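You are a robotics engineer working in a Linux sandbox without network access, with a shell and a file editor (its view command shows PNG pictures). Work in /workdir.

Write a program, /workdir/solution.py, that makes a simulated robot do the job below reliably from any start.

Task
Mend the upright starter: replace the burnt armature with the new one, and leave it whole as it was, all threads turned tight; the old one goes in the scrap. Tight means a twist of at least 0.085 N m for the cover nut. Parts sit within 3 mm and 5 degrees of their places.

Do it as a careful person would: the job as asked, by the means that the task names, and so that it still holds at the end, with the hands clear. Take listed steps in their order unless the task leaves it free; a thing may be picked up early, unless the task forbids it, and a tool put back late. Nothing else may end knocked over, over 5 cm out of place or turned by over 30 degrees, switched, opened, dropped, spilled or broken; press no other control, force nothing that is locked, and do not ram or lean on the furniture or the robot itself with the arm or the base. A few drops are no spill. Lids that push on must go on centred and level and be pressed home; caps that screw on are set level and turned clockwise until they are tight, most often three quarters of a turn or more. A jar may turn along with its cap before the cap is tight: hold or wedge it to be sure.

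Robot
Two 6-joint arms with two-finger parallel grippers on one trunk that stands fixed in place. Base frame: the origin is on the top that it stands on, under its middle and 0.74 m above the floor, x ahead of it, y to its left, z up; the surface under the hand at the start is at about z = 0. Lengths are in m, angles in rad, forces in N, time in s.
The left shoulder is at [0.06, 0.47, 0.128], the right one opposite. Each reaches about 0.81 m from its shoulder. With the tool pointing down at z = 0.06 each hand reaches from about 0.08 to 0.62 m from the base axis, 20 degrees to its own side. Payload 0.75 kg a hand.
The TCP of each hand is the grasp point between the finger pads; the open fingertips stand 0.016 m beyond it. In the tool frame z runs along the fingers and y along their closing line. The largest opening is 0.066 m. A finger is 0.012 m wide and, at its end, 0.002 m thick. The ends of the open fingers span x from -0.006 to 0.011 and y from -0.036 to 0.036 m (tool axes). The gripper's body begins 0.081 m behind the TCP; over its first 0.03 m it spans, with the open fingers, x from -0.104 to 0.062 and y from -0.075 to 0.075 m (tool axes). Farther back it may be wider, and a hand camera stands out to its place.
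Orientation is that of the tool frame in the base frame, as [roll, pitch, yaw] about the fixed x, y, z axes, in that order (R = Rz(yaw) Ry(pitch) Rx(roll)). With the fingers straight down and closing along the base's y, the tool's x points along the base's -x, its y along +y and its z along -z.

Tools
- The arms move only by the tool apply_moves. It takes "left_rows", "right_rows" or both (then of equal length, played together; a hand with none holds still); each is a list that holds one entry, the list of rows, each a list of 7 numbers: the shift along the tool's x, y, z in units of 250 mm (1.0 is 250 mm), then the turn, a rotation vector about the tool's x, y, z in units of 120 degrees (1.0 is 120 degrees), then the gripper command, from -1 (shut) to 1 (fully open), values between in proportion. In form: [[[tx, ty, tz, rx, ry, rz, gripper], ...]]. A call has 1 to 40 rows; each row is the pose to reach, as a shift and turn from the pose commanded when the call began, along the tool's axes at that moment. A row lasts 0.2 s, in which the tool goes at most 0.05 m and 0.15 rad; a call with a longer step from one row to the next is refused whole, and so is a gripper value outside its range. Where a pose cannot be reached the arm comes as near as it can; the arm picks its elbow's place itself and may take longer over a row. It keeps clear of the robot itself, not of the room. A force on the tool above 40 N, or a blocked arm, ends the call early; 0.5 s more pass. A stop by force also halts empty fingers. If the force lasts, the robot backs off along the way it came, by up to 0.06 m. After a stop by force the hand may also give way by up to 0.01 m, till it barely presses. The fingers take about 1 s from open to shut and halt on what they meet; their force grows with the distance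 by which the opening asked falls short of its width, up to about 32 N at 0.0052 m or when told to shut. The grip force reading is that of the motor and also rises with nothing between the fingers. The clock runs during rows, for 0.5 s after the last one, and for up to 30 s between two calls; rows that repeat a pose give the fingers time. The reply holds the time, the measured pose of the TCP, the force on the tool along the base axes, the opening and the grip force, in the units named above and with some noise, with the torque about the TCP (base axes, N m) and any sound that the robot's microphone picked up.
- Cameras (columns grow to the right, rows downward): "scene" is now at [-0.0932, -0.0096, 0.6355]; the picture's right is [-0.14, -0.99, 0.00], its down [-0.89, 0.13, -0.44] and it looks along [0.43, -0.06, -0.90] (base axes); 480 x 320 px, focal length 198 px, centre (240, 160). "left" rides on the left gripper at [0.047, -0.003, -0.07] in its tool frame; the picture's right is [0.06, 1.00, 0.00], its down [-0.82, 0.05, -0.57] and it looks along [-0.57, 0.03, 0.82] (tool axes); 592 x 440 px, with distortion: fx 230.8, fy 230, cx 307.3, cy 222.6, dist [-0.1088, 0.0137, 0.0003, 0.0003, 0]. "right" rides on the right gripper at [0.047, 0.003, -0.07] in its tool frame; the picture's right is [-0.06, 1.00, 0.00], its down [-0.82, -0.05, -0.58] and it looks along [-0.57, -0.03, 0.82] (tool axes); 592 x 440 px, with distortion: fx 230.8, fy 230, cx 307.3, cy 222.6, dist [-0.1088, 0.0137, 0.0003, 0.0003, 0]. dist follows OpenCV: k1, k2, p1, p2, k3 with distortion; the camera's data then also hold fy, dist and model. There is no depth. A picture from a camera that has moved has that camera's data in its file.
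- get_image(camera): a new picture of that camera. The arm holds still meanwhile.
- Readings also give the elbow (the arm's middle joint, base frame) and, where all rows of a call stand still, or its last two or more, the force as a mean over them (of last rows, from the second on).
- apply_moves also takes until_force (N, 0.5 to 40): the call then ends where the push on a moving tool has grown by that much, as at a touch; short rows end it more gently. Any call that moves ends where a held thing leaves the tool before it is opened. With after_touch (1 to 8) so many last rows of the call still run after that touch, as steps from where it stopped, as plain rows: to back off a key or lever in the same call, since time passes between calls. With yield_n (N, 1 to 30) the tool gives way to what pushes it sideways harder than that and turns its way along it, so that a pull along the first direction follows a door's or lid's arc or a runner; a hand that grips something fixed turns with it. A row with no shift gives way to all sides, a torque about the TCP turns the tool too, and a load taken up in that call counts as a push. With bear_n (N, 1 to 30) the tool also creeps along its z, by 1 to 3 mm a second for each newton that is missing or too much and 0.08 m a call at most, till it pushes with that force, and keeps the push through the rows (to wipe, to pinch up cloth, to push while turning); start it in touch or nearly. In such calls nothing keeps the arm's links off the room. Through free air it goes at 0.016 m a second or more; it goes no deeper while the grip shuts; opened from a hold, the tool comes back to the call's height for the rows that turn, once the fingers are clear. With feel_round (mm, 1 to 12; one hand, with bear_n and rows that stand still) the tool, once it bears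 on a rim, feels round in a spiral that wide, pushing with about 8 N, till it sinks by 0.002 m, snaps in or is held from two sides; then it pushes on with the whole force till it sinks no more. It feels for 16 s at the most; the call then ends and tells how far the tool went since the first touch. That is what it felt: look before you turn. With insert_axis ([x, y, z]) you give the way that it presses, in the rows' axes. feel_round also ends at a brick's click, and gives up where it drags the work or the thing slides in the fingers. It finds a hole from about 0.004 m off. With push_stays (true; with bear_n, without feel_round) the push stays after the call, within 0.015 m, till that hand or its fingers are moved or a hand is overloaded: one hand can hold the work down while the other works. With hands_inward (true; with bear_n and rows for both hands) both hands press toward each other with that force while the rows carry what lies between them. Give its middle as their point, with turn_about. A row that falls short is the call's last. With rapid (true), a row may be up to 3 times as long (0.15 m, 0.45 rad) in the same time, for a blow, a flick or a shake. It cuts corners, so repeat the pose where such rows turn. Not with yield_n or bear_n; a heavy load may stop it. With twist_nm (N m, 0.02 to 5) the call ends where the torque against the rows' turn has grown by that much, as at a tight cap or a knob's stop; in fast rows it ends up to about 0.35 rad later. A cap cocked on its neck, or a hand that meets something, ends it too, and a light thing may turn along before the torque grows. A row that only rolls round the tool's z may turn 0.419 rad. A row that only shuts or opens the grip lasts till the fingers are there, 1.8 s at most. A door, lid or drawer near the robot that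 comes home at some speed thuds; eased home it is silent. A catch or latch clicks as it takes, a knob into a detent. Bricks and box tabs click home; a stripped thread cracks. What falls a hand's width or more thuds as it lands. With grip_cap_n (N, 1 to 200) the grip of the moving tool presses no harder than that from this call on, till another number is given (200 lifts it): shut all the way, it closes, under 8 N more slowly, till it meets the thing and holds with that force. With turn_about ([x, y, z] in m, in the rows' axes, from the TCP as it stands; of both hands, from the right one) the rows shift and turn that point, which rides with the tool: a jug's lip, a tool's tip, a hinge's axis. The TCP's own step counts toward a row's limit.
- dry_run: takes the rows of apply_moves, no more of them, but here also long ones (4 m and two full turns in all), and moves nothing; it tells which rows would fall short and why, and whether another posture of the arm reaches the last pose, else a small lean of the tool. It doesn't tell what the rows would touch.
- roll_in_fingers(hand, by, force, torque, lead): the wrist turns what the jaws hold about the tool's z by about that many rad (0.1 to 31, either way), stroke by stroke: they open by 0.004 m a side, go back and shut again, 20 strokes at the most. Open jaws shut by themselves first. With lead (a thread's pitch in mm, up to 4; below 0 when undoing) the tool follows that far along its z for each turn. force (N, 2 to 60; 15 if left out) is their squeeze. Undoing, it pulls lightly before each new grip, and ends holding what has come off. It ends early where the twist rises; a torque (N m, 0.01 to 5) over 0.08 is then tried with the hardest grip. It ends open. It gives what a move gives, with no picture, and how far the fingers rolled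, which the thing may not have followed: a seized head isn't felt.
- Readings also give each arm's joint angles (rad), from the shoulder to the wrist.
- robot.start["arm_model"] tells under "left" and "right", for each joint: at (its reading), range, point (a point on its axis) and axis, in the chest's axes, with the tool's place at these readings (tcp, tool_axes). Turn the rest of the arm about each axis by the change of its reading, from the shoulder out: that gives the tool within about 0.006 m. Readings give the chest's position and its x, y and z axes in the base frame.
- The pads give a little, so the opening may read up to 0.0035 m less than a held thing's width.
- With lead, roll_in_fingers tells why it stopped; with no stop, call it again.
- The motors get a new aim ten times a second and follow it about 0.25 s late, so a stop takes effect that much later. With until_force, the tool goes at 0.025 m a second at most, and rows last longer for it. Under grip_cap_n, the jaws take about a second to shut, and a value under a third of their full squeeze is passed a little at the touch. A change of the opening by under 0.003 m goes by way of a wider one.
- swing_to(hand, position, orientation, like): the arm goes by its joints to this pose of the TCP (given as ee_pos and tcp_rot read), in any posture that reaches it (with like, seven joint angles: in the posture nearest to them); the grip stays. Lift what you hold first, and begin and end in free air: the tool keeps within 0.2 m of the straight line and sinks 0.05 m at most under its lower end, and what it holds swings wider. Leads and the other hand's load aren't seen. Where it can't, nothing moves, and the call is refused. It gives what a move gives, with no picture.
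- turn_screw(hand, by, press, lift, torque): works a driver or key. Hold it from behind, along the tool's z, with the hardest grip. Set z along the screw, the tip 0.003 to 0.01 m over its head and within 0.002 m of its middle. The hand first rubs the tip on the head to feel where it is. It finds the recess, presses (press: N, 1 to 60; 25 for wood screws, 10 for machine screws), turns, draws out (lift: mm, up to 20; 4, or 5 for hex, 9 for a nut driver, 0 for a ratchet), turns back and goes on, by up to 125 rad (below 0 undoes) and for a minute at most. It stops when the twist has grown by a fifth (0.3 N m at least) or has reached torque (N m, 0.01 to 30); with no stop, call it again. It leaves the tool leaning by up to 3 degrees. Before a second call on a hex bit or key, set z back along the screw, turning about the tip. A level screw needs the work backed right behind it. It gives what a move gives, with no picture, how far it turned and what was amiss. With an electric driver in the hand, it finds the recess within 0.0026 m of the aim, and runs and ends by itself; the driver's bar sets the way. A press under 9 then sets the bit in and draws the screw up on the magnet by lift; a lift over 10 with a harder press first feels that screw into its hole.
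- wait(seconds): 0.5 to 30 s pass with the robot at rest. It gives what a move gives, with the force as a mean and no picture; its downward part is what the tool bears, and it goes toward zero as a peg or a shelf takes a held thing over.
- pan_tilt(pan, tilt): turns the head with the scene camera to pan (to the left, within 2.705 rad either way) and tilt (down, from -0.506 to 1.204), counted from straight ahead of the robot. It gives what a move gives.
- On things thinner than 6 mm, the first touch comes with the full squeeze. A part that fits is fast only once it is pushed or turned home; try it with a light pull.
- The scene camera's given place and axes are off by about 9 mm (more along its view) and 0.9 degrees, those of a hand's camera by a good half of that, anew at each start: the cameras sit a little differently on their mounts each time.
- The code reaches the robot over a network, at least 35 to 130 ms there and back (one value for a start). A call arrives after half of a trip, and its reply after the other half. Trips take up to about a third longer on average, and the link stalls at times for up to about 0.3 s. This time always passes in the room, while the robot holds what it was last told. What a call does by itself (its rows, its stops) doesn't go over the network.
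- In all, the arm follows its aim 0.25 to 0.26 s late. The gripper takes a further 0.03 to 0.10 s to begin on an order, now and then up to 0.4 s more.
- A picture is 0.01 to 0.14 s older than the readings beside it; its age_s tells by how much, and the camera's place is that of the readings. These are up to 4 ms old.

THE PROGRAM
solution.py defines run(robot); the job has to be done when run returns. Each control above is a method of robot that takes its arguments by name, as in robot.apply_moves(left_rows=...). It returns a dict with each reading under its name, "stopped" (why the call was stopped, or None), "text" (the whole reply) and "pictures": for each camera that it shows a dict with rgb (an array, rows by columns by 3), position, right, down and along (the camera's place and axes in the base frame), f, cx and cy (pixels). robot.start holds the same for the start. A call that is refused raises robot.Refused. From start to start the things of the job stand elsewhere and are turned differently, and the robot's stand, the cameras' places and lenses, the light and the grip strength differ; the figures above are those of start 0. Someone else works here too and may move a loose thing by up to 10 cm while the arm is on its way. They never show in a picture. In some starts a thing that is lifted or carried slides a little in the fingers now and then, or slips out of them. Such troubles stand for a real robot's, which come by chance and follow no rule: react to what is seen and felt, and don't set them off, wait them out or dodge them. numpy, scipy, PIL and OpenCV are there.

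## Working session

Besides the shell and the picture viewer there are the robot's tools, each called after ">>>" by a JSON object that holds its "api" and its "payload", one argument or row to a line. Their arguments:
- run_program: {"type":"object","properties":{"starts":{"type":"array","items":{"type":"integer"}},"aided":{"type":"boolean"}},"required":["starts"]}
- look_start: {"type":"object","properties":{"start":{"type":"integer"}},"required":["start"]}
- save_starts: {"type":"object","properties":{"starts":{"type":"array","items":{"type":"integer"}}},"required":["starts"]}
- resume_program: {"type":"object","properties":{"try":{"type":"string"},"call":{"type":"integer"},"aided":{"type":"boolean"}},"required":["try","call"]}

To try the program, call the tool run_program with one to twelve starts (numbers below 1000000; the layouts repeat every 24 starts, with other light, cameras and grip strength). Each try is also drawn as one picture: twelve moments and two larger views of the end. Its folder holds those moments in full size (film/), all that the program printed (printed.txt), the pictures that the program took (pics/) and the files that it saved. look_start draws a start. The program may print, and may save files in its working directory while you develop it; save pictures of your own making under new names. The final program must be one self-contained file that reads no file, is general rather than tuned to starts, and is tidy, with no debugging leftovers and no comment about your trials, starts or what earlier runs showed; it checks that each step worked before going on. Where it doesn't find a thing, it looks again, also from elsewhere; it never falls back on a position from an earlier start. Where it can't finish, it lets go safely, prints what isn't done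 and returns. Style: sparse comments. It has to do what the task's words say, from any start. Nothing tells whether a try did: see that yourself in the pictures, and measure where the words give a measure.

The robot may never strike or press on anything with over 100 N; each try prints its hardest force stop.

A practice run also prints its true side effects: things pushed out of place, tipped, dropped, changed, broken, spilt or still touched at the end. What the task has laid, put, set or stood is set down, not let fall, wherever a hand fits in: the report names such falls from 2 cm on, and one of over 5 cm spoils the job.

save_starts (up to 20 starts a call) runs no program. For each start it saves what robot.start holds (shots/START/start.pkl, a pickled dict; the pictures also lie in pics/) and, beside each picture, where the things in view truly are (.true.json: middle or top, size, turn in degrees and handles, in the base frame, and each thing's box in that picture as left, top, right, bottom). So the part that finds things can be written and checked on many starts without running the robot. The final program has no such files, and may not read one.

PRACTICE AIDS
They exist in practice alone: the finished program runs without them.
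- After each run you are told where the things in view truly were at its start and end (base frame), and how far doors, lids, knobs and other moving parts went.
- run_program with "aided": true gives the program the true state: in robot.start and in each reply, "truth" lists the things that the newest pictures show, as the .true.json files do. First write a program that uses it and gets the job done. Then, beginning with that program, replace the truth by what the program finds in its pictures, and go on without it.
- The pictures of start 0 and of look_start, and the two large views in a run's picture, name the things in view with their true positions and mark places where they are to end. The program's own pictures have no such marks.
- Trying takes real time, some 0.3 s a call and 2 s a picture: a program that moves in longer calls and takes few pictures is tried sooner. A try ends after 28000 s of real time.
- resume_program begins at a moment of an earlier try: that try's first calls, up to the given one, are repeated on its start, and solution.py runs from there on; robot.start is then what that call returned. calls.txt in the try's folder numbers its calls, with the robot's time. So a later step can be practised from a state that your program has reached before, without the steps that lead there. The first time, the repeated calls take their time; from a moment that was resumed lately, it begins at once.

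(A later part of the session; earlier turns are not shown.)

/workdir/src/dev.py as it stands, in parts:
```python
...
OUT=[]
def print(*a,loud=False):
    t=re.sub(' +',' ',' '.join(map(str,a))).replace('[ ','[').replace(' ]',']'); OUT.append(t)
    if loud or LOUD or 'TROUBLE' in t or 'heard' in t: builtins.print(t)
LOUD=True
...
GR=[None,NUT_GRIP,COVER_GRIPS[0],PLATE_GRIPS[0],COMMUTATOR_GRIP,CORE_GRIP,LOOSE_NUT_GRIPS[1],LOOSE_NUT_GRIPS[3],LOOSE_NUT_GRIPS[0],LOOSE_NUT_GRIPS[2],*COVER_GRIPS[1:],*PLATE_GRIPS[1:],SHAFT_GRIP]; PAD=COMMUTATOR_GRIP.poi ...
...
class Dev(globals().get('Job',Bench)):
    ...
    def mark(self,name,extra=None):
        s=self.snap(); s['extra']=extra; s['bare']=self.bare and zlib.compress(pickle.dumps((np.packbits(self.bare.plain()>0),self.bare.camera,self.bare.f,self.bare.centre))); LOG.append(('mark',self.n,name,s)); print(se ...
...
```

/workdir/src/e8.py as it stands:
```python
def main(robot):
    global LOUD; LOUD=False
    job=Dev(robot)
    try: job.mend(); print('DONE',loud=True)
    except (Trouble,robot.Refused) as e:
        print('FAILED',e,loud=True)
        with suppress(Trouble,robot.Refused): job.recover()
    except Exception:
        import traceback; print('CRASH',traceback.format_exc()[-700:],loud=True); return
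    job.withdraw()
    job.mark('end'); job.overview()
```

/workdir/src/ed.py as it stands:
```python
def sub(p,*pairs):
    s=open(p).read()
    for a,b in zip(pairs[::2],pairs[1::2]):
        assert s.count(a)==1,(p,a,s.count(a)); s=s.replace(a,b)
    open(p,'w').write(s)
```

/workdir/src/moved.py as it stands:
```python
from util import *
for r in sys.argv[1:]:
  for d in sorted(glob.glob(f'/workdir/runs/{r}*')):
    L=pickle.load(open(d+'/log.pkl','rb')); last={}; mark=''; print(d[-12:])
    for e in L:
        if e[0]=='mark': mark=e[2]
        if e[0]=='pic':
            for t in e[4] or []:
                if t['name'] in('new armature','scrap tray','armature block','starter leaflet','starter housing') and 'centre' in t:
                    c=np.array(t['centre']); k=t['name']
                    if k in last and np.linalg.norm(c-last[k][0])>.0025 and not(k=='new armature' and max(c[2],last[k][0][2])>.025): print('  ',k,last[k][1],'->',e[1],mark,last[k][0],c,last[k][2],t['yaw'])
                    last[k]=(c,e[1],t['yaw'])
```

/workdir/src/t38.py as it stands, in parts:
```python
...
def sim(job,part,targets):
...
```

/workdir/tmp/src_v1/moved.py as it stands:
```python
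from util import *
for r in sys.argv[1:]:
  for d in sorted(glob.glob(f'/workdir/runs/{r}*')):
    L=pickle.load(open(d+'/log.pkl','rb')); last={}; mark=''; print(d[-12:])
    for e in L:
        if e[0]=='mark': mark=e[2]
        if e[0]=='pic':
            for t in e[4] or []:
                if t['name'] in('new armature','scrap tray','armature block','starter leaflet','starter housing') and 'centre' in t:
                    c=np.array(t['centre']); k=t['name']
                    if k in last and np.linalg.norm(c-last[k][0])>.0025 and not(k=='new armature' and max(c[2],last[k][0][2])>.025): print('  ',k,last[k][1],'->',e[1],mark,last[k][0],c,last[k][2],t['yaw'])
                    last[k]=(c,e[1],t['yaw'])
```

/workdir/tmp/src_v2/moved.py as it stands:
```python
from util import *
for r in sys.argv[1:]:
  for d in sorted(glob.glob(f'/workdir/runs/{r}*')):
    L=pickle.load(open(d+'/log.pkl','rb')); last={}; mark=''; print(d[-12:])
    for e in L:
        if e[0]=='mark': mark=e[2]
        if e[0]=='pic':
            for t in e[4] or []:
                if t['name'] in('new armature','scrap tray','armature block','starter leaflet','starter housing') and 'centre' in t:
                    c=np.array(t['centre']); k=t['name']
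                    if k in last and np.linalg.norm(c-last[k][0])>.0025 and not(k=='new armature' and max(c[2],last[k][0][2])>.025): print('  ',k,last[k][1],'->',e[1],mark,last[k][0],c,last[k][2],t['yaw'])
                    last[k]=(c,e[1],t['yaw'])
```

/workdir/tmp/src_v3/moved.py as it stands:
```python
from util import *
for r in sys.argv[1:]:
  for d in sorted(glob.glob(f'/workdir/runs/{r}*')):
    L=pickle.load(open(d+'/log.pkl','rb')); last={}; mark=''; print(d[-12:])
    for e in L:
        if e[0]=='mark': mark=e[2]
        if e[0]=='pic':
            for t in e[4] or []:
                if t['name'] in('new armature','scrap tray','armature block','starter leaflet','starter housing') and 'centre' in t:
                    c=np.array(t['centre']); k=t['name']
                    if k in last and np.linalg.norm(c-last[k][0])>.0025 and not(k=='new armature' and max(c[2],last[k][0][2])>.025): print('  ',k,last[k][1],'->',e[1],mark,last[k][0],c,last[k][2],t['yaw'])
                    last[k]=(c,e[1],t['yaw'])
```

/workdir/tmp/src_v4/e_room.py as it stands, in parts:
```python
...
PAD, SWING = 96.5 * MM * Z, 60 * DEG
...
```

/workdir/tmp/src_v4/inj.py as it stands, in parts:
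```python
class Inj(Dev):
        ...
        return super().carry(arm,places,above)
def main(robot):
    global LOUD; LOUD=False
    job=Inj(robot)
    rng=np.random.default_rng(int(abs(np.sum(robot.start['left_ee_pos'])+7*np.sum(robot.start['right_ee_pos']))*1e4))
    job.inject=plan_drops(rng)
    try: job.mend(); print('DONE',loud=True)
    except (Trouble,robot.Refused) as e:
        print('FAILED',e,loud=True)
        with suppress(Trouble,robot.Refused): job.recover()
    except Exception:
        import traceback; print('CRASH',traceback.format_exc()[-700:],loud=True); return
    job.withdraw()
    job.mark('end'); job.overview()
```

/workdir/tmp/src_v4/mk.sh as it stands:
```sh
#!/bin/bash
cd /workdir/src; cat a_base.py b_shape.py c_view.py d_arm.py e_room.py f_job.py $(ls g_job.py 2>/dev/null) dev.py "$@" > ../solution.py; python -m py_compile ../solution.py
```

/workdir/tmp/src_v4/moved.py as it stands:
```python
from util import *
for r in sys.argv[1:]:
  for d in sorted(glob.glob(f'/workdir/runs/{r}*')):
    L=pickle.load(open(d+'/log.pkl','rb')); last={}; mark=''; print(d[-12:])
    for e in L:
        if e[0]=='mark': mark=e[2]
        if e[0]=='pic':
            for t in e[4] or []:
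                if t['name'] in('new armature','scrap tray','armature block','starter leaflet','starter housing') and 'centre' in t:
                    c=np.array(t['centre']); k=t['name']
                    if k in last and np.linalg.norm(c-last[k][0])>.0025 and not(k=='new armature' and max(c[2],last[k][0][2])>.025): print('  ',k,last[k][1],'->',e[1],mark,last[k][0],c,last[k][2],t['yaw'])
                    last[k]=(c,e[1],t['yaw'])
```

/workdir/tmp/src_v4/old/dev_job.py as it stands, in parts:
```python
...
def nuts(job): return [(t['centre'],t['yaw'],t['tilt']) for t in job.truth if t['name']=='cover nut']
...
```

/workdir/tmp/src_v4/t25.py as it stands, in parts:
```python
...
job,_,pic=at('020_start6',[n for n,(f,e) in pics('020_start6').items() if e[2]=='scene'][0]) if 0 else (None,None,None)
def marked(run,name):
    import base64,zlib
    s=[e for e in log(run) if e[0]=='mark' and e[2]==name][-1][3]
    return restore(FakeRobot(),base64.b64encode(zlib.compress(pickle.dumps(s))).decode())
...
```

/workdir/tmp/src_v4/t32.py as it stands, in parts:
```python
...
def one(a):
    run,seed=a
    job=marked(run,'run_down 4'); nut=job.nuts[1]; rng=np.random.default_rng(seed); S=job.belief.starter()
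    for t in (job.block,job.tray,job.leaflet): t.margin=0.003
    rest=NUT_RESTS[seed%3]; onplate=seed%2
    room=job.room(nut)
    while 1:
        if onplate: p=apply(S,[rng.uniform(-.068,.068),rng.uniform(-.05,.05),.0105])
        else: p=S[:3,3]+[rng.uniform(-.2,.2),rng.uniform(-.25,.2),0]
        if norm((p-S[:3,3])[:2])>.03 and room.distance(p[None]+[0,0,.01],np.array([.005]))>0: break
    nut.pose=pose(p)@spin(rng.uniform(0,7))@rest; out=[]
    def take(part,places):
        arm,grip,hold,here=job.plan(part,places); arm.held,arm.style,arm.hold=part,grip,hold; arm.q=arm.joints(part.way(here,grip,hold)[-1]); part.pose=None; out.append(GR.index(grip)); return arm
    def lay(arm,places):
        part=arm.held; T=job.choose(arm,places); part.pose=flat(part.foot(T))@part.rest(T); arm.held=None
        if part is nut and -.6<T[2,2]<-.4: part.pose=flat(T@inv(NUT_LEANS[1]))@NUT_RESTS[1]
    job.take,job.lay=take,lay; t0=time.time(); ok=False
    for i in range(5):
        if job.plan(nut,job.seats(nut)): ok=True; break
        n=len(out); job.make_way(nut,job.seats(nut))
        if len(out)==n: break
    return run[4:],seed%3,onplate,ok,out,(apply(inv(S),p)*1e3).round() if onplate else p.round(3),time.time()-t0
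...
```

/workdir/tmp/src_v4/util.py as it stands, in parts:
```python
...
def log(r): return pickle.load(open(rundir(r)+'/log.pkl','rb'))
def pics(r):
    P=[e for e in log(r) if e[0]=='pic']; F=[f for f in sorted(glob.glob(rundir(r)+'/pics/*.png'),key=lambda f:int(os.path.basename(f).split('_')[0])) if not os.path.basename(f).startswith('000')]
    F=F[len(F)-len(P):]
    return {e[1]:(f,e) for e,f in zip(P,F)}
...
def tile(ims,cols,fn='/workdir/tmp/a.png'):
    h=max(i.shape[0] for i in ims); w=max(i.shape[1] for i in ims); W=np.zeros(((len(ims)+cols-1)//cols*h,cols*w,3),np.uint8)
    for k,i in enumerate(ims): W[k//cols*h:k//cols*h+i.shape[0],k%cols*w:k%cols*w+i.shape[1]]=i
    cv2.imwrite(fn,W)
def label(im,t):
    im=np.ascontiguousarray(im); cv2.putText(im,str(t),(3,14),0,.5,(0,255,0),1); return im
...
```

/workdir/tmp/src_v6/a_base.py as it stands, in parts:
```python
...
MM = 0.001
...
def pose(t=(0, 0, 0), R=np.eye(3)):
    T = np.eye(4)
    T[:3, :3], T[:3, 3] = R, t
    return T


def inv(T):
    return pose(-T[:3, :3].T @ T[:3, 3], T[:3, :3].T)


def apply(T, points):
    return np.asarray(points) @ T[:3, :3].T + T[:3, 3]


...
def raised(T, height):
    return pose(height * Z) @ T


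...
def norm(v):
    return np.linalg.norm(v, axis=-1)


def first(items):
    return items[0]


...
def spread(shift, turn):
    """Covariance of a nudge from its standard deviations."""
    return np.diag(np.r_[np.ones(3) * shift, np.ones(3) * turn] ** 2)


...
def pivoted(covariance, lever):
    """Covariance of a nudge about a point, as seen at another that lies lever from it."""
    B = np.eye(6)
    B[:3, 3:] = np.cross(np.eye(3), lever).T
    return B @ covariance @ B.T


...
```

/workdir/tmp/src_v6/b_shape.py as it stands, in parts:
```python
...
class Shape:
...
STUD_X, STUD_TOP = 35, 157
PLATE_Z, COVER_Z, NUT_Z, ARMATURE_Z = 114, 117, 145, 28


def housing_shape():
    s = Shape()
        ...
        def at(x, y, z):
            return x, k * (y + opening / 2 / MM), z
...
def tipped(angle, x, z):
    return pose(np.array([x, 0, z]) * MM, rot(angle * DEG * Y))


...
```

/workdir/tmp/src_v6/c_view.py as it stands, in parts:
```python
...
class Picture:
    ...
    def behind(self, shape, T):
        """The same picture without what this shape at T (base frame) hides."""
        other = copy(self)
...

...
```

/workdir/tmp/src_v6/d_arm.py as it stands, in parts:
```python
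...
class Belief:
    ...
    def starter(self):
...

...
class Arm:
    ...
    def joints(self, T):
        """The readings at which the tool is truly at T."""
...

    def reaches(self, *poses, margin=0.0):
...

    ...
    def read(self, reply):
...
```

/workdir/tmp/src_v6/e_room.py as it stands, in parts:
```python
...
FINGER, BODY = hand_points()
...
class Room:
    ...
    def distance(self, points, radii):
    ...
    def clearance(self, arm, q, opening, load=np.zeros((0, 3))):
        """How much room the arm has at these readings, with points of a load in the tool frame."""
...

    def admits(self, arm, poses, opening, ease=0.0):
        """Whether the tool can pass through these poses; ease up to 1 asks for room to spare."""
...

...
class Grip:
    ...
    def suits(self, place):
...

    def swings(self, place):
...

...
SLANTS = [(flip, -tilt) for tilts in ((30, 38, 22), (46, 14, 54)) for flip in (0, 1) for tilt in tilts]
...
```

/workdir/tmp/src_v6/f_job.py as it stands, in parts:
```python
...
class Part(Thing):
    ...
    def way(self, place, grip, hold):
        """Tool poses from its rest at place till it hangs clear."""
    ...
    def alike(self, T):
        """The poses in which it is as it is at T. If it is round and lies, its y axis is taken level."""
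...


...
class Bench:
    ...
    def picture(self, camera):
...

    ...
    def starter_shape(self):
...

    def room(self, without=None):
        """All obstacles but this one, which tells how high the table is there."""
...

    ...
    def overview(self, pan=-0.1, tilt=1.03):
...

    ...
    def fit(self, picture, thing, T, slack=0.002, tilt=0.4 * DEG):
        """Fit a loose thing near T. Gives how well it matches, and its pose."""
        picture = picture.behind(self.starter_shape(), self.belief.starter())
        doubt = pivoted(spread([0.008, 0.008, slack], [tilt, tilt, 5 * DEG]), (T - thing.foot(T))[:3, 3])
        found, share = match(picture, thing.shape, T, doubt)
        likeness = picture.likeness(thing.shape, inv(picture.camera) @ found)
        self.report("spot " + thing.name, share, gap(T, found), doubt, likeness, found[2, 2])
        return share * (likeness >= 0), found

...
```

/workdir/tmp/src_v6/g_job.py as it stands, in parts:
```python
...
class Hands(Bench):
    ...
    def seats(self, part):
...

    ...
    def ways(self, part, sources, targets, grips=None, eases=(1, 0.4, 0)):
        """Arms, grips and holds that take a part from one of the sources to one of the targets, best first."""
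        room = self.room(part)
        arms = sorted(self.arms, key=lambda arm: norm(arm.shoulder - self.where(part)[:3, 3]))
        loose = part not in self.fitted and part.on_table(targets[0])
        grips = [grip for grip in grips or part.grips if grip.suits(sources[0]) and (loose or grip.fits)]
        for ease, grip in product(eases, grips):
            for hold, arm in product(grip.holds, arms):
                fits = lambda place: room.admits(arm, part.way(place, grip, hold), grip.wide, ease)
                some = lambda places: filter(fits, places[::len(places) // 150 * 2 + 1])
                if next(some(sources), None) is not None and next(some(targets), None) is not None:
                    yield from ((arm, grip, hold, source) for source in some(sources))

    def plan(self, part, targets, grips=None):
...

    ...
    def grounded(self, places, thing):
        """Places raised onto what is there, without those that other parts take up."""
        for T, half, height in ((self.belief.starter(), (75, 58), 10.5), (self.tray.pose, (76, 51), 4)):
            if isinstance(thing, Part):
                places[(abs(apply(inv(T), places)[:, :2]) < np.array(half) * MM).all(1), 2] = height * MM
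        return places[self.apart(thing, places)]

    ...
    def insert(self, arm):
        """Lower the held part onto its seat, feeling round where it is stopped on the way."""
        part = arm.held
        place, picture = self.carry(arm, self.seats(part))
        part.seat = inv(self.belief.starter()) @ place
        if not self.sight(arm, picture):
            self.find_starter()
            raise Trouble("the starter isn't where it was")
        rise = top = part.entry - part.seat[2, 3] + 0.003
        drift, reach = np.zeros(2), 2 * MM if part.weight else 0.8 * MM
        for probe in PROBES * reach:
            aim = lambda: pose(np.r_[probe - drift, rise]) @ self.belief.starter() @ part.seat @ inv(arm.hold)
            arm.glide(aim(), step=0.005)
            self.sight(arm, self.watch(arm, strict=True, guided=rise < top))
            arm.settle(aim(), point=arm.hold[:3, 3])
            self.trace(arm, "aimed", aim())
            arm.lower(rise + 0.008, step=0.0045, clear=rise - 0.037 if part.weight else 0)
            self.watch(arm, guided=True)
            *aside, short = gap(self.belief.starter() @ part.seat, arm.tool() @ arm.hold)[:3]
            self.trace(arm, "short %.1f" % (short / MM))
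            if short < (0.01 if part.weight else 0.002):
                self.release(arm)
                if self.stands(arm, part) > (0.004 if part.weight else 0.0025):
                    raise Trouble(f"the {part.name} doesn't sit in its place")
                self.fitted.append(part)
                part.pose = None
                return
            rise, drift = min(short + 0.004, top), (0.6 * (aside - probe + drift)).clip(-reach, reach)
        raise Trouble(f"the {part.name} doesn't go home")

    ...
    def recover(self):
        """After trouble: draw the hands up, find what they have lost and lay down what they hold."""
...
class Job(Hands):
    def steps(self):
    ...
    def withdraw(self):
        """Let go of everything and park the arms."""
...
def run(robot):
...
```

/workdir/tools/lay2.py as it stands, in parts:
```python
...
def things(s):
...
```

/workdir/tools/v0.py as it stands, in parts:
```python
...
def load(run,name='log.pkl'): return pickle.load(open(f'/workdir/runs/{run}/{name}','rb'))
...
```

View /workdir/tmp/a.png

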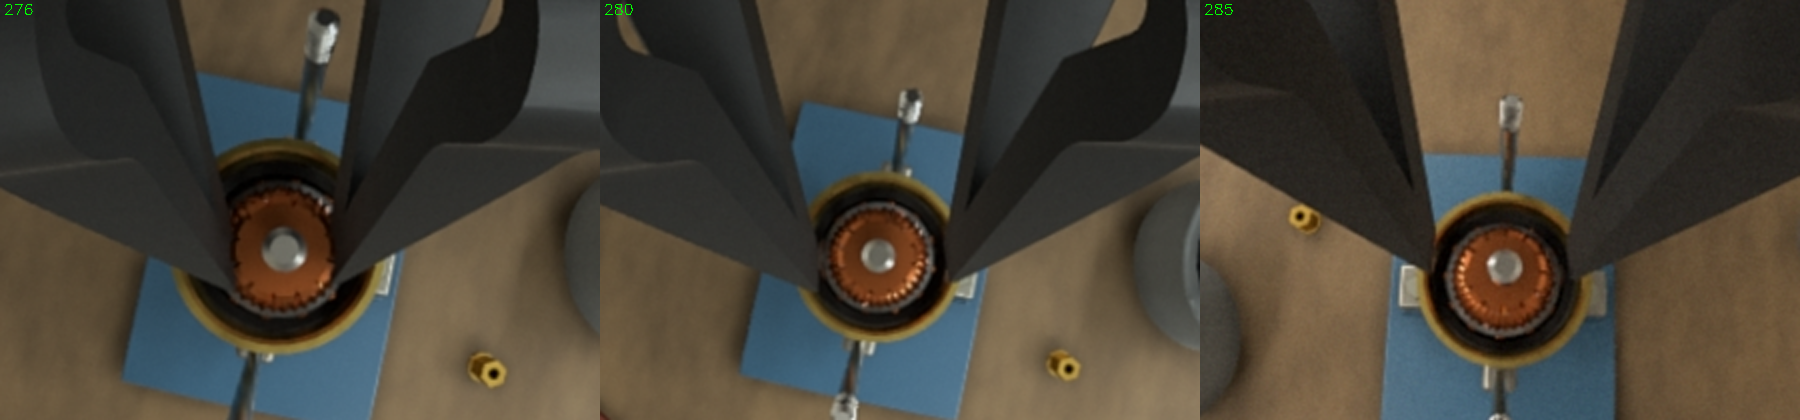

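```bash
cd /workdir/src; cat > t49.py <<'EOF'
from t38 import *
def one(run):
    try: job=marked(run,'install 5')
    except Exception: return None
    part=job.new; seats=job.seats(part); t0=time.time(); ok,out=sim(job,part,seats)
    if not ok: return run[4:],'none'
    arm,grip,hold,here=job.plan(part,seats); i=[k for k,h in enumerate(grip.holds) if h is hold][0]; room=job.room(part)
    tol=[d for d in (0,4,8,12) if any(room.admits(arm,part.way(S,grip,hold@pose(PAD)@tipped(-d,0,0)@pose(-PAD)),grip.wide,0) for S in seats)]
    return '%s:%s%d/%d,%d%s'%(run[9:],arm.side[0],*SLANTS[i],max(tol),'+%d'%len(out) if out else '')
if __name__=='__main__':
    print(*Pool(2).map(one,['023_start%d'%k for k in range(96,108)]+['027_start%d'%k for k in range(108,120)],1))
EOF
OMP_NUM_THREADS=1 python t49.py; python - <<'EOF'
from ed import sub
sub('g_job.py','''            for hold, arm in product(grip.holds, arms):
                fits = lambda place: room.admits(arm, part.way(place, grip, hold), grip.wide, ease)
                some = lambda places: filter(fits, places[::len(places) // 150 * 2 + 1])
                if next(some(sources), None) is not None and next(some(targets), None) is not None:
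                    yield from ((arm, grip, hold, source) for source in some(sources))
''','''            sags = (0, 10) if ease and grip.swings(sources[0]) else (0,)
            for hold, arm in product(grip.holds, arms):
                def some(places, sag=0):
                    held = hold @ pose(grip.point) @ tipped(-sag, 0, 0) @ pose(-grip.point)
                    return ((arm, grip, hold, place) for place in places[::len(places) // 150 * 2 + 1]
                            if room.admits(arm, part.way(place, grip, held), grip.wide, 0 if sag else ease))
                if any(some(sources)) and all(any(some(targets, sag)) for sag in sags):
                    yield from some(sources)
''','''        """Arms, grips and holds that take a part from one of the sources to one of the targets, best first."""''',
'''        """Arms, grips and holds that take a part from one of the sources to one of the targets, best first.

        What is swung up from the table may sag in the fingers, and should still get there.
        """''',
'''(0.004 if part.weight else 0.0025)''','''(0.01 if part.weight else 0.0025)''')
EOF
./mk.sh e8.py; OMP_NUM_THREADS=1 python t49.py
```

```text
96:l0/-14,12 97:r1/-22,12 98:r1/-22,12 99:r0/-30,12 100:l1/-22,8 101:r1/-22,12 102:r0/-30,4+1 103:l1/-22,12 104:l1/-22,12 105:l1/-22,12 106:r1/-22,12 107:l1/-30,12 108:r1/-22,4 109:r0/-38,4 110:r1/-22,12 111:l1/-22,12 112:r1/-22,12 113:r1/-22,12+1 114:r0/-30,0 115:l1/-22,12 116:r1/-30,0 117:r0/-38,4 118:l0/-14,12 119:l1/-22,12
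96:l0/-14,12 97:r1/-22,12 98:r1/-22,12 99:r0/-30,12 100:l1/-22,8 101:r1/-22,12 102:r0/-38,12+1 103:l1/-22,12 104:l1/-22,12 105:l1/-22,12 106:r1/-22,12 107:l1/-30,12 108:r0/-30,12 109:r0/-46,12 110:r1/-22,12 111:l1/-22,12 112:r1/-22,12 113:r1/-22,12+1 114:r0/-38,8 115:l1/-22,12 116:r1/-38,8 117:r0/-46,12 118:l0/-14,12 119:l1/-22,12
```

```bash
cd /workdir/src; for k in 28 41; do grep -n "INJECT\|TROUBLE\|FAILED" ../runs/022_start$k/out.txt | cut -c1-110 | head -8; done; grep -h "held thing left" ../runs/02[0-7]*/out.txt | wc -l; for d in ../runs/02[0137]*; do awk -v d=$d '/MARK/{m=$3" "$4; t=$6} /held thing left/ && /TROUBLE/{print d, m, $1}' $d/out.txt; done
```

```text
115:299 INJECT (5, 'in') 0.63 [294.03 32.57 208.74]
117:301 TROUBLE injected
276:561 INJECT (4, 'in') 0.5 [367.57 -79.79 154.44]
278:563 TROUBLE injected
286:572 TROUBLE no hand can move the cover nut
288:576 TROUBLE no hand can move the cover nut
290:580 TROUBLE no hand can move the cover nut
292:584 TROUBLE no hand can move the cover nut
92:222 INJECT (0, 'out') 0.17 [321.28 -36.97 133.64]
94:224 TROUBLE injected
132:267 TROUBLE no hand can move the burnt armature
137:272 TROUBLE no hand can move the burnt armature
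142:276 TROUBLE no hand can move the burnt armature
147:280 TROUBLE no hand can move the burnt armature
310:541 INJECT (4, 'in') 0.71 [284.26 71.46 244.5]
312:543 TROUBLE injected
16
../runs/020_start10 set_aside 1 198
../runs/020_start16 install 5 261
../runs/020_start4 install 2 353
../runs/021_start19 install 2 357
../runs/023_start102 install 2 368
../runs/023_start99 install 5 443
../runs/023_start99 install 2 546
../runs/027_start114 install 2 469
```

```bash
cd /workdir/src; cat > t50.py <<'EOF'
from t38 import *
ims=[]
for run,lo in (('022_start28',563),('022_start41',543)):
    P=pics(run); ns=[n for n in P if n>lo][:4]; n=ns[-1]
    job,A,pic=at(run,n); job.bare=marked(run,'run_down 4').bare; nut=job.nuts[1]
    print(run,ns,apply(inv(job.belief.starter()),nut.pose[:3,3]).round(4),nut.pose[2,2].round(2),job.belief.x[:3].round(2))
    ims.append(label(cv2.imread(P[n][0])[::-1,::-1],n))
    room=job.room(nut)
    for g in nut.grips:
        if g.suits(nut.pose):
            print(GR.index(g),[max([-99]+[round(min(room.clearance(a,a.joints(T),g.wide) for T in nut.way(S,g,h))*1e3) for S in nut.alike(nut.pose) for a in job.arms if a.reaches(*nut.way(S,g,h))]) for h in g.holds])
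tile(ims,2)
EOF
python t50.py
```

```text
022_start28 [568, 570, 572, 576] [0.06 0.03 0.01] 1.0 [ 0.34 -0.01 -1.55]
1 [-11]
8 [-2, -2, -3, -3, -15, -3]Traceback (most recent call last):
  File "/workdir/src/t50.py", line 6, in <module>
    print(run,ns,apply(inv(job.belief.starter()),nut.pose[:3,3]).round(4),nut.pose[2,2].round(2),job.belief.x[:3].round(2))
                                                 ~~~~~~~~^^^^^^
TypeError: 'NoneType' object is not subscriptable
```

View /workdir/tmp/a.png

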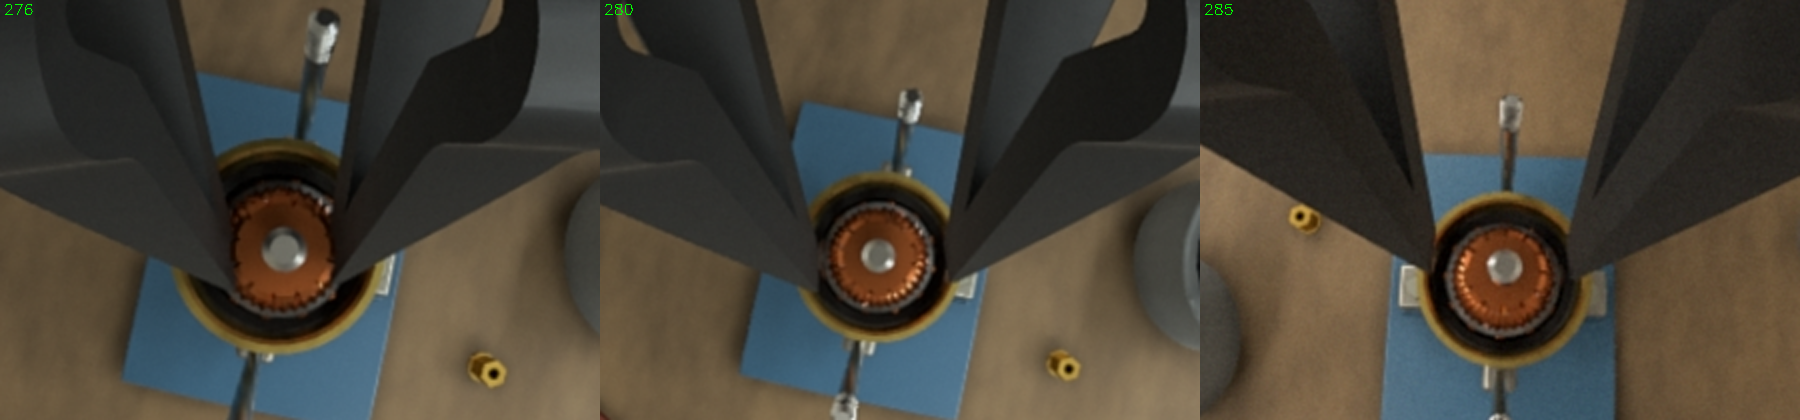

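```bash
cd /workdir/src; cat > t50.py <<'EOF'
from t38 import *
for run,lo in (('022_start28',563),('022_start41',543)):
    P=pics(run)
    for n in [n for n in P if n>lo]:
        job,A,pic=at(run,n); nut=job.nuts[1]
        if nut.pose is not None and n>lo+10: break
    print(run,n,(apply(inv(job.belief.starter()),nut.pose[:3,3])*1e3).round(1),nut.pose[2,2].round(2),job.belief.x[:3].round(2))
    room=job.room(nut)
    for g in nut.grips:
        if g.suits(nut.pose):
          for h in g.holds:
            c=[(min(room.clearance(a,a.joints(T),g.wide) for T in nut.way(S,g,h)),a,S) for S in nut.alike(nut.pose) for a in job.arms if a.reaches(*nut.way(S,g,h))]
            if c:
                d,a,S=max(c,key=first); out=[]
                for T in nut.way(S,g,h):
                    F=FINGER+g.wide/2*Y; F=np.vstack([F,F*[1,-1,1]]); Q=np.vstack([F,BODY]); R=np.r_[0*F[:,0],0*BODY[:,0]+.005]
                    D=[room.distance(apply(T,q[None]),r[None]) for q,r in zip(Q,R)]; i=np.argmin(D); out.append((round(D[i]*1e3,1),(Q[i]*1e3).round().tolist(),(apply(inv(job.belief.starter())@T,Q[i])*1e3).round().tolist()))
                print(GR.index(g),a.side,round(d*1e3,1),*out)
EOF
python t50.py | sed 's/np.float64//g'
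```

```text
022_start28 576 [62.7 31.3  6.4] 1.0 [ 0.34 -0.01 -1.55]
1 right -11.1 ((-11.1), [-30.0, 48.0, -112.0], [20.0, -6.0, 138.0]) ((-6.9), [-30.0, 48.0, -84.0], [20.0, -6.0, 145.0])
8 right -1.9 ((-1.9), [-2.0, -12.0, 16.0], [56.0, 20.0, 10.0]) ((0.5), [21.0, -40.0, -54.0], [42.0, -5.0, 119.0])
8 right -2.0 ((-2.0), [9.0, -12.0, 16.0], [70.0, 42.0, 10.0]) ((9.0), [-24.0, 35.0, -45.0], [53.0, -2.0, 115.0])
8 right -2.6 ((-2.6), [-2.0, 12.0, 16.0], [68.0, 43.0, 10.0]) ((11.5), [10.0, -15.0, 11.0], [55.0, 18.0, 57.0])
8 right -2.7 ((-2.7), [9.0, -12.0, 16.0], [68.0, 43.0, 10.0]) ((11.0), [-4.0, 14.0, 11.0], [54.0, 19.0, 57.0])
8 right -15.2 ((-15.2), [-105.0, -22.0, -96.0], [152.0, -93.0, -10.0]) ((0.1), [-105.0, -22.0, -137.0], [175.0, -117.0, 48.0])
8 right -3.0 ((-3.0), [9.0, -12.0, 16.0], [51.0, 35.0, 9.0]) ((18.0), [32.0, -42.0, -210.0], [78.0, 234.0, 155.0])
022_start41 558 [-36.8 -18.4  10.5] 1.0 [0.3  0.   1.13]
1 right -15.8 ((-15.8), [-50.0, 7.0, -96.0], [11.0, -2.0, 126.0]) ((-11.2), [-24.0, 17.0, -63.0], [-16.0, 3.0, 128.0])
8 right -9.8 ((-9.8), [60.0, 6.0, -61.0], [-18.0, -10.0, 111.0]) ((-6.5), [60.0, -18.0, -76.0], [-38.0, 4.0, 160.0])
8 right -3.6 ((-3.6), [-70.0, 7.0, -96.0], [-26.0, 0.0, 150.0]) ((-3.4), [-2.0, 12.0, 16.0], [-40.0, -5.0, 54.0])
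8 right 0.6 ((1.5), [-2.0, 10.0, 16.0], [-28.0, -23.0, 14.0]) ((0.6), [9.0, 12.0, 16.0], [-23.0, -16.0, 56.0])
8 right 0.7 ((1.4), [9.0, 12.0, 16.0], [-49.0, -16.0, 14.0]) ((0.7), [-2.0, -12.0, 16.0], [-23.0, -17.0, 56.0])
8 left -11.3 ((-11.3), [-105.0, -22.0, -96.0], [-118.0, 111.0, -6.0]) ((-6.7), [-5.0, -16.0, 7.0], [-31.0, -1.0, 51.0])
8 right 1.1 ((1.1), [9.0, 10.0, 16.0], [-46.0, -15.0, 13.0]) ((1.1), [-2.0, -12.0, 16.0], [-23.0, -17.0, 57.0])
```

```bash
cd /workdir/src; python moved.py 020 021 022 2>&1 | awk '/^  /{if(h!=p){print h; p=h} print substr($0,1,150)} !/^  /{h=$0}' | head -70
```

```text
/020_start16
   new armature 255 -> 267 install 5 [ 0.372 -0.09   0.018] [ 0.367 -0.081  0.018] -172.0 -172.0
/020_start17
   new armature 240 -> 242 install 5 [ 0.396 -0.156  0.018] [ 0.372 -0.207  0.018] 149.0 157.0
/021_start18
   new armature 250 -> 252 set_aside 1 [ 0.215 -0.084  0.018] [ 0.252 -0.127  0.018] 14.0 -152.0
/021_start19
   scrap tray 210 -> 221 scrap 0 [ 0.262 -0.358  0.018] [ 0.263 -0.355  0.018] -84.0 -84.0
s/021_start2
   new armature 273 -> 282 scrap 0 [ 0.144 -0.057  0.018] [ 0.111 -0.046  0.018] 138.0 -23.0
   armature block 397 -> 405 install 5 [ 0.331 -0.171  0.02 ] [ 0.331 -0.174  0.02 ] -79.0 -79.0
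/021_start22
   starter housing 281 -> 287 install 1 [0.194 0.12  0.079] [0.197 0.129 0.079] -158.0 -165.0
/022_start37
   scrap tray 236 -> 247 scrap 0 [ 0.302 -0.337  0.018] [ 0.303 -0.334  0.018] -79.0 -79.0
/022_start41
   starter leaflet 221 -> 230 scrap 0 [ 0.556 -0.012  0.133] [ 0.606 -0.017  0.133] -99.0 -91.0
/022_start45
   armature block 289 -> 299 install 5 [ 0.272 -0.114  0.02 ] [ 0.269 -0.127  0.02 ] -96.0 -88.0
/022_start47
   armature block 202 -> 210 scrap 0 [ 0.33  -0.064  0.02 ] [ 0.326 -0.062  0.02 ] -93.0 -95.0
   new armature 231 -> 233 install 5 [ 0.118 -0.044  0.018] [ 0.086 -0.091  0.018] 53.0 46.0
```

```bash
cd /workdir/src; cat > t51.py <<'EOF'
from util import *
for d in sorted(glob.glob('/workdir/runs/0[23]*')):
    if not os.path.exists(d+'/log.pkl') or '022_' in d: continue
    L=pickle.load(open(d+'/log.pkl','rb')); mark=''; shut=None; prev=None
    for e in L:
        if e[0]=='mark': mark=e[2]; st=e[3]['x'][:2]
        if e[0]=='call':
            r=e[4]
            for s in ('left','right'):
                if s+'_rows' in e[3]:
                    g=e[3][s+'_rows'][0][-1][-1]
                    if g==-1 and prev!=-1: shut=(r['t'],np.array(r[s+'_ee_pos']))
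                    prev=g
                    if r['stopped'] and 'left the tool' in r['stopped']:
                        p=np.array(r[s+'_ee_pos']); print(d[14:],mark,e[1],'after %.1f s'%(r['t']-shut[0]),'moved',((p-shut[1])*1e3).round(),'z %.0f'%(p[2]*1e3),'from starter %.0f'%(np.linalg.norm(p[:2]-st)*1e3),r['stopped'][11:18],len(e[3][s+'_rows'][0]))
EOF
python t51.py
```

```text
020_start10 set_aside 1 197 after 8.6 s moved [102. 100. -17.] z 121 from starter 143 row 14  20
020_start16 install 5 260 after 4.6 s moved [  8. -42.  67.] z 94 from starter 239 row 21  24
020_start4 install 2 352 after 5.8 s moved [130. -78. 171.] z 193 from starter 45 row 9 ( 20
021_start19 install 2 356 after 5.6 s moved [-125.   42.  179.] z 200 from starter 27 row 10  22
023_start102 install 2 367 after 6.0 s moved [112.  77. 178.] z 201 from starter 81 row 9 ( 22
023_start99 install 5 442 after 167.7 s moved [209. 100. 166.] z 194 from starter 11 row 7 ( 19
023_start99 install 2 545 after 3.3 s moved [ 1. -1. 34.] z 52 from starter 218 row 10  10
027_start114 install 2 468 after 6.8 s moved [115.  54. 228.] z 246 from starter 48 row 10  21
```

```bash
cd /workdir/src; python - <<'EOF'
from ed import sub
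sub('f_job.py','''        picture = picture.behind(self.starter_shape(), self.belief.starter())
        doubt = pivoted(spread([0.008''','''        picture = picture.behind(self.starter_shape(), self.belief.starter())
        foot = apply(inv(self.belief.starter()), thing.foot(T)[:3, 3])
        if thing in self.nuts and (abs(foot) < BASE + 0.005 * Z).all():
            T, slack = raised(T, BASE[2] - foot[2]), 0.5 * MM
        doubt = pivoted(spread([0.008''')
sub('b_shape.py','''PLATE_Z, COVER_Z, NUT_Z, ARMATURE_Z = 114, 117, 145, 28
''','''PLATE_Z, COVER_Z, NUT_Z, ARMATURE_Z = 114, 117, 145, 28
# A top corner of the starter's base, and a corner of the tray's floor.
BASE, TRAY_FLOOR = np.array([(75, 58, 10.5), (76, 51, 4)]) * MM
''')
sub('g_job.py','''        for T, half, height in ((self.belief.starter(), (75, 58), 10.5), (self.tray.pose, (76, 51), 4)):
            if isinstance(thing, Part):
                places[(abs(apply(inv(T), places)[:, :2]) < np.array(half) * MM).all(1), 2] = height * MM
''','''        for T, corner in ((self.belief.starter(), BASE), (self.tray.pose, TRAY_FLOOR)):
            if isinstance(thing, Part):
                places[(abs(apply(inv(T), places)) < corner)[:, :2].all(1), 2] = corner[2]
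''')
s=open('inj.py').read()
s=s[:s.index('def main')]+'''def main(robot):
    global LOUD; LOUD=False
    job=Inj(robot)
    rng=np.random.default_rng(int(abs(np.sum(robot.start['left_ee_pos'])+7*np.sum(robot.start['right_ee_pos']))*1e4))
    part=job.things[WHICH]; steps=job.steps()
    try:
        job.persist(job.survey)
        for s in steps[:FIRST]: job.persist(*s[1:])
        for k in range(ROUNDS):
            if part in job.fitted: job.persist(job.set_aside,part)
            job.inject={(WHICH,'in'):round(rng.uniform(*FRAC),2)}
            job.persist(job.install,part)
        print('DONE',loud=True)
    except (Trouble,robot.Refused) as e:
        print('FAILED',e,loud=True)
        with suppress(Trouble,robot.Refused): job.recover()
    except Exception:
        import traceback; print('CRASH',traceback.format_exc()[-700:],loud=True); return
    job.withdraw()
    job.mark('end'); job.overview()
def persist(self,step,*arguments):
    self.mark('%s %d'%(step.__name__,self.things.index(arguments[0]) if arguments and arguments[0] in self.things else 0))
    for attempt in range(4):
        try:
            if attempt: self.recover()
            return step(*arguments)
        except (Trouble, self.robot.Refused) as error:
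            trouble=error; OUT.append('%d TROUBLE %s'%(self.n,error))
            if 'injected' not in str(error): builtins.print(self.n,error)
    raise trouble
Inj.persist=persist
_p=print
def print(*a,loud=False):
    t=re.sub(' +',' ',' '.join(map(str,a))).replace('[ ','[').replace(' ]',']'); OUT.append(t)
    if loud and 'INJECT' not in t: builtins.print(t)
'''
open('inj2.py','w').write(s)
open('p3.py','w').write('WHICH,FIRST,ROUNDS,FRAC=2,2,5,(.5,.92)\n')
EOF
./mk.sh p3.py inj2.py
```

```text
(no output)
```

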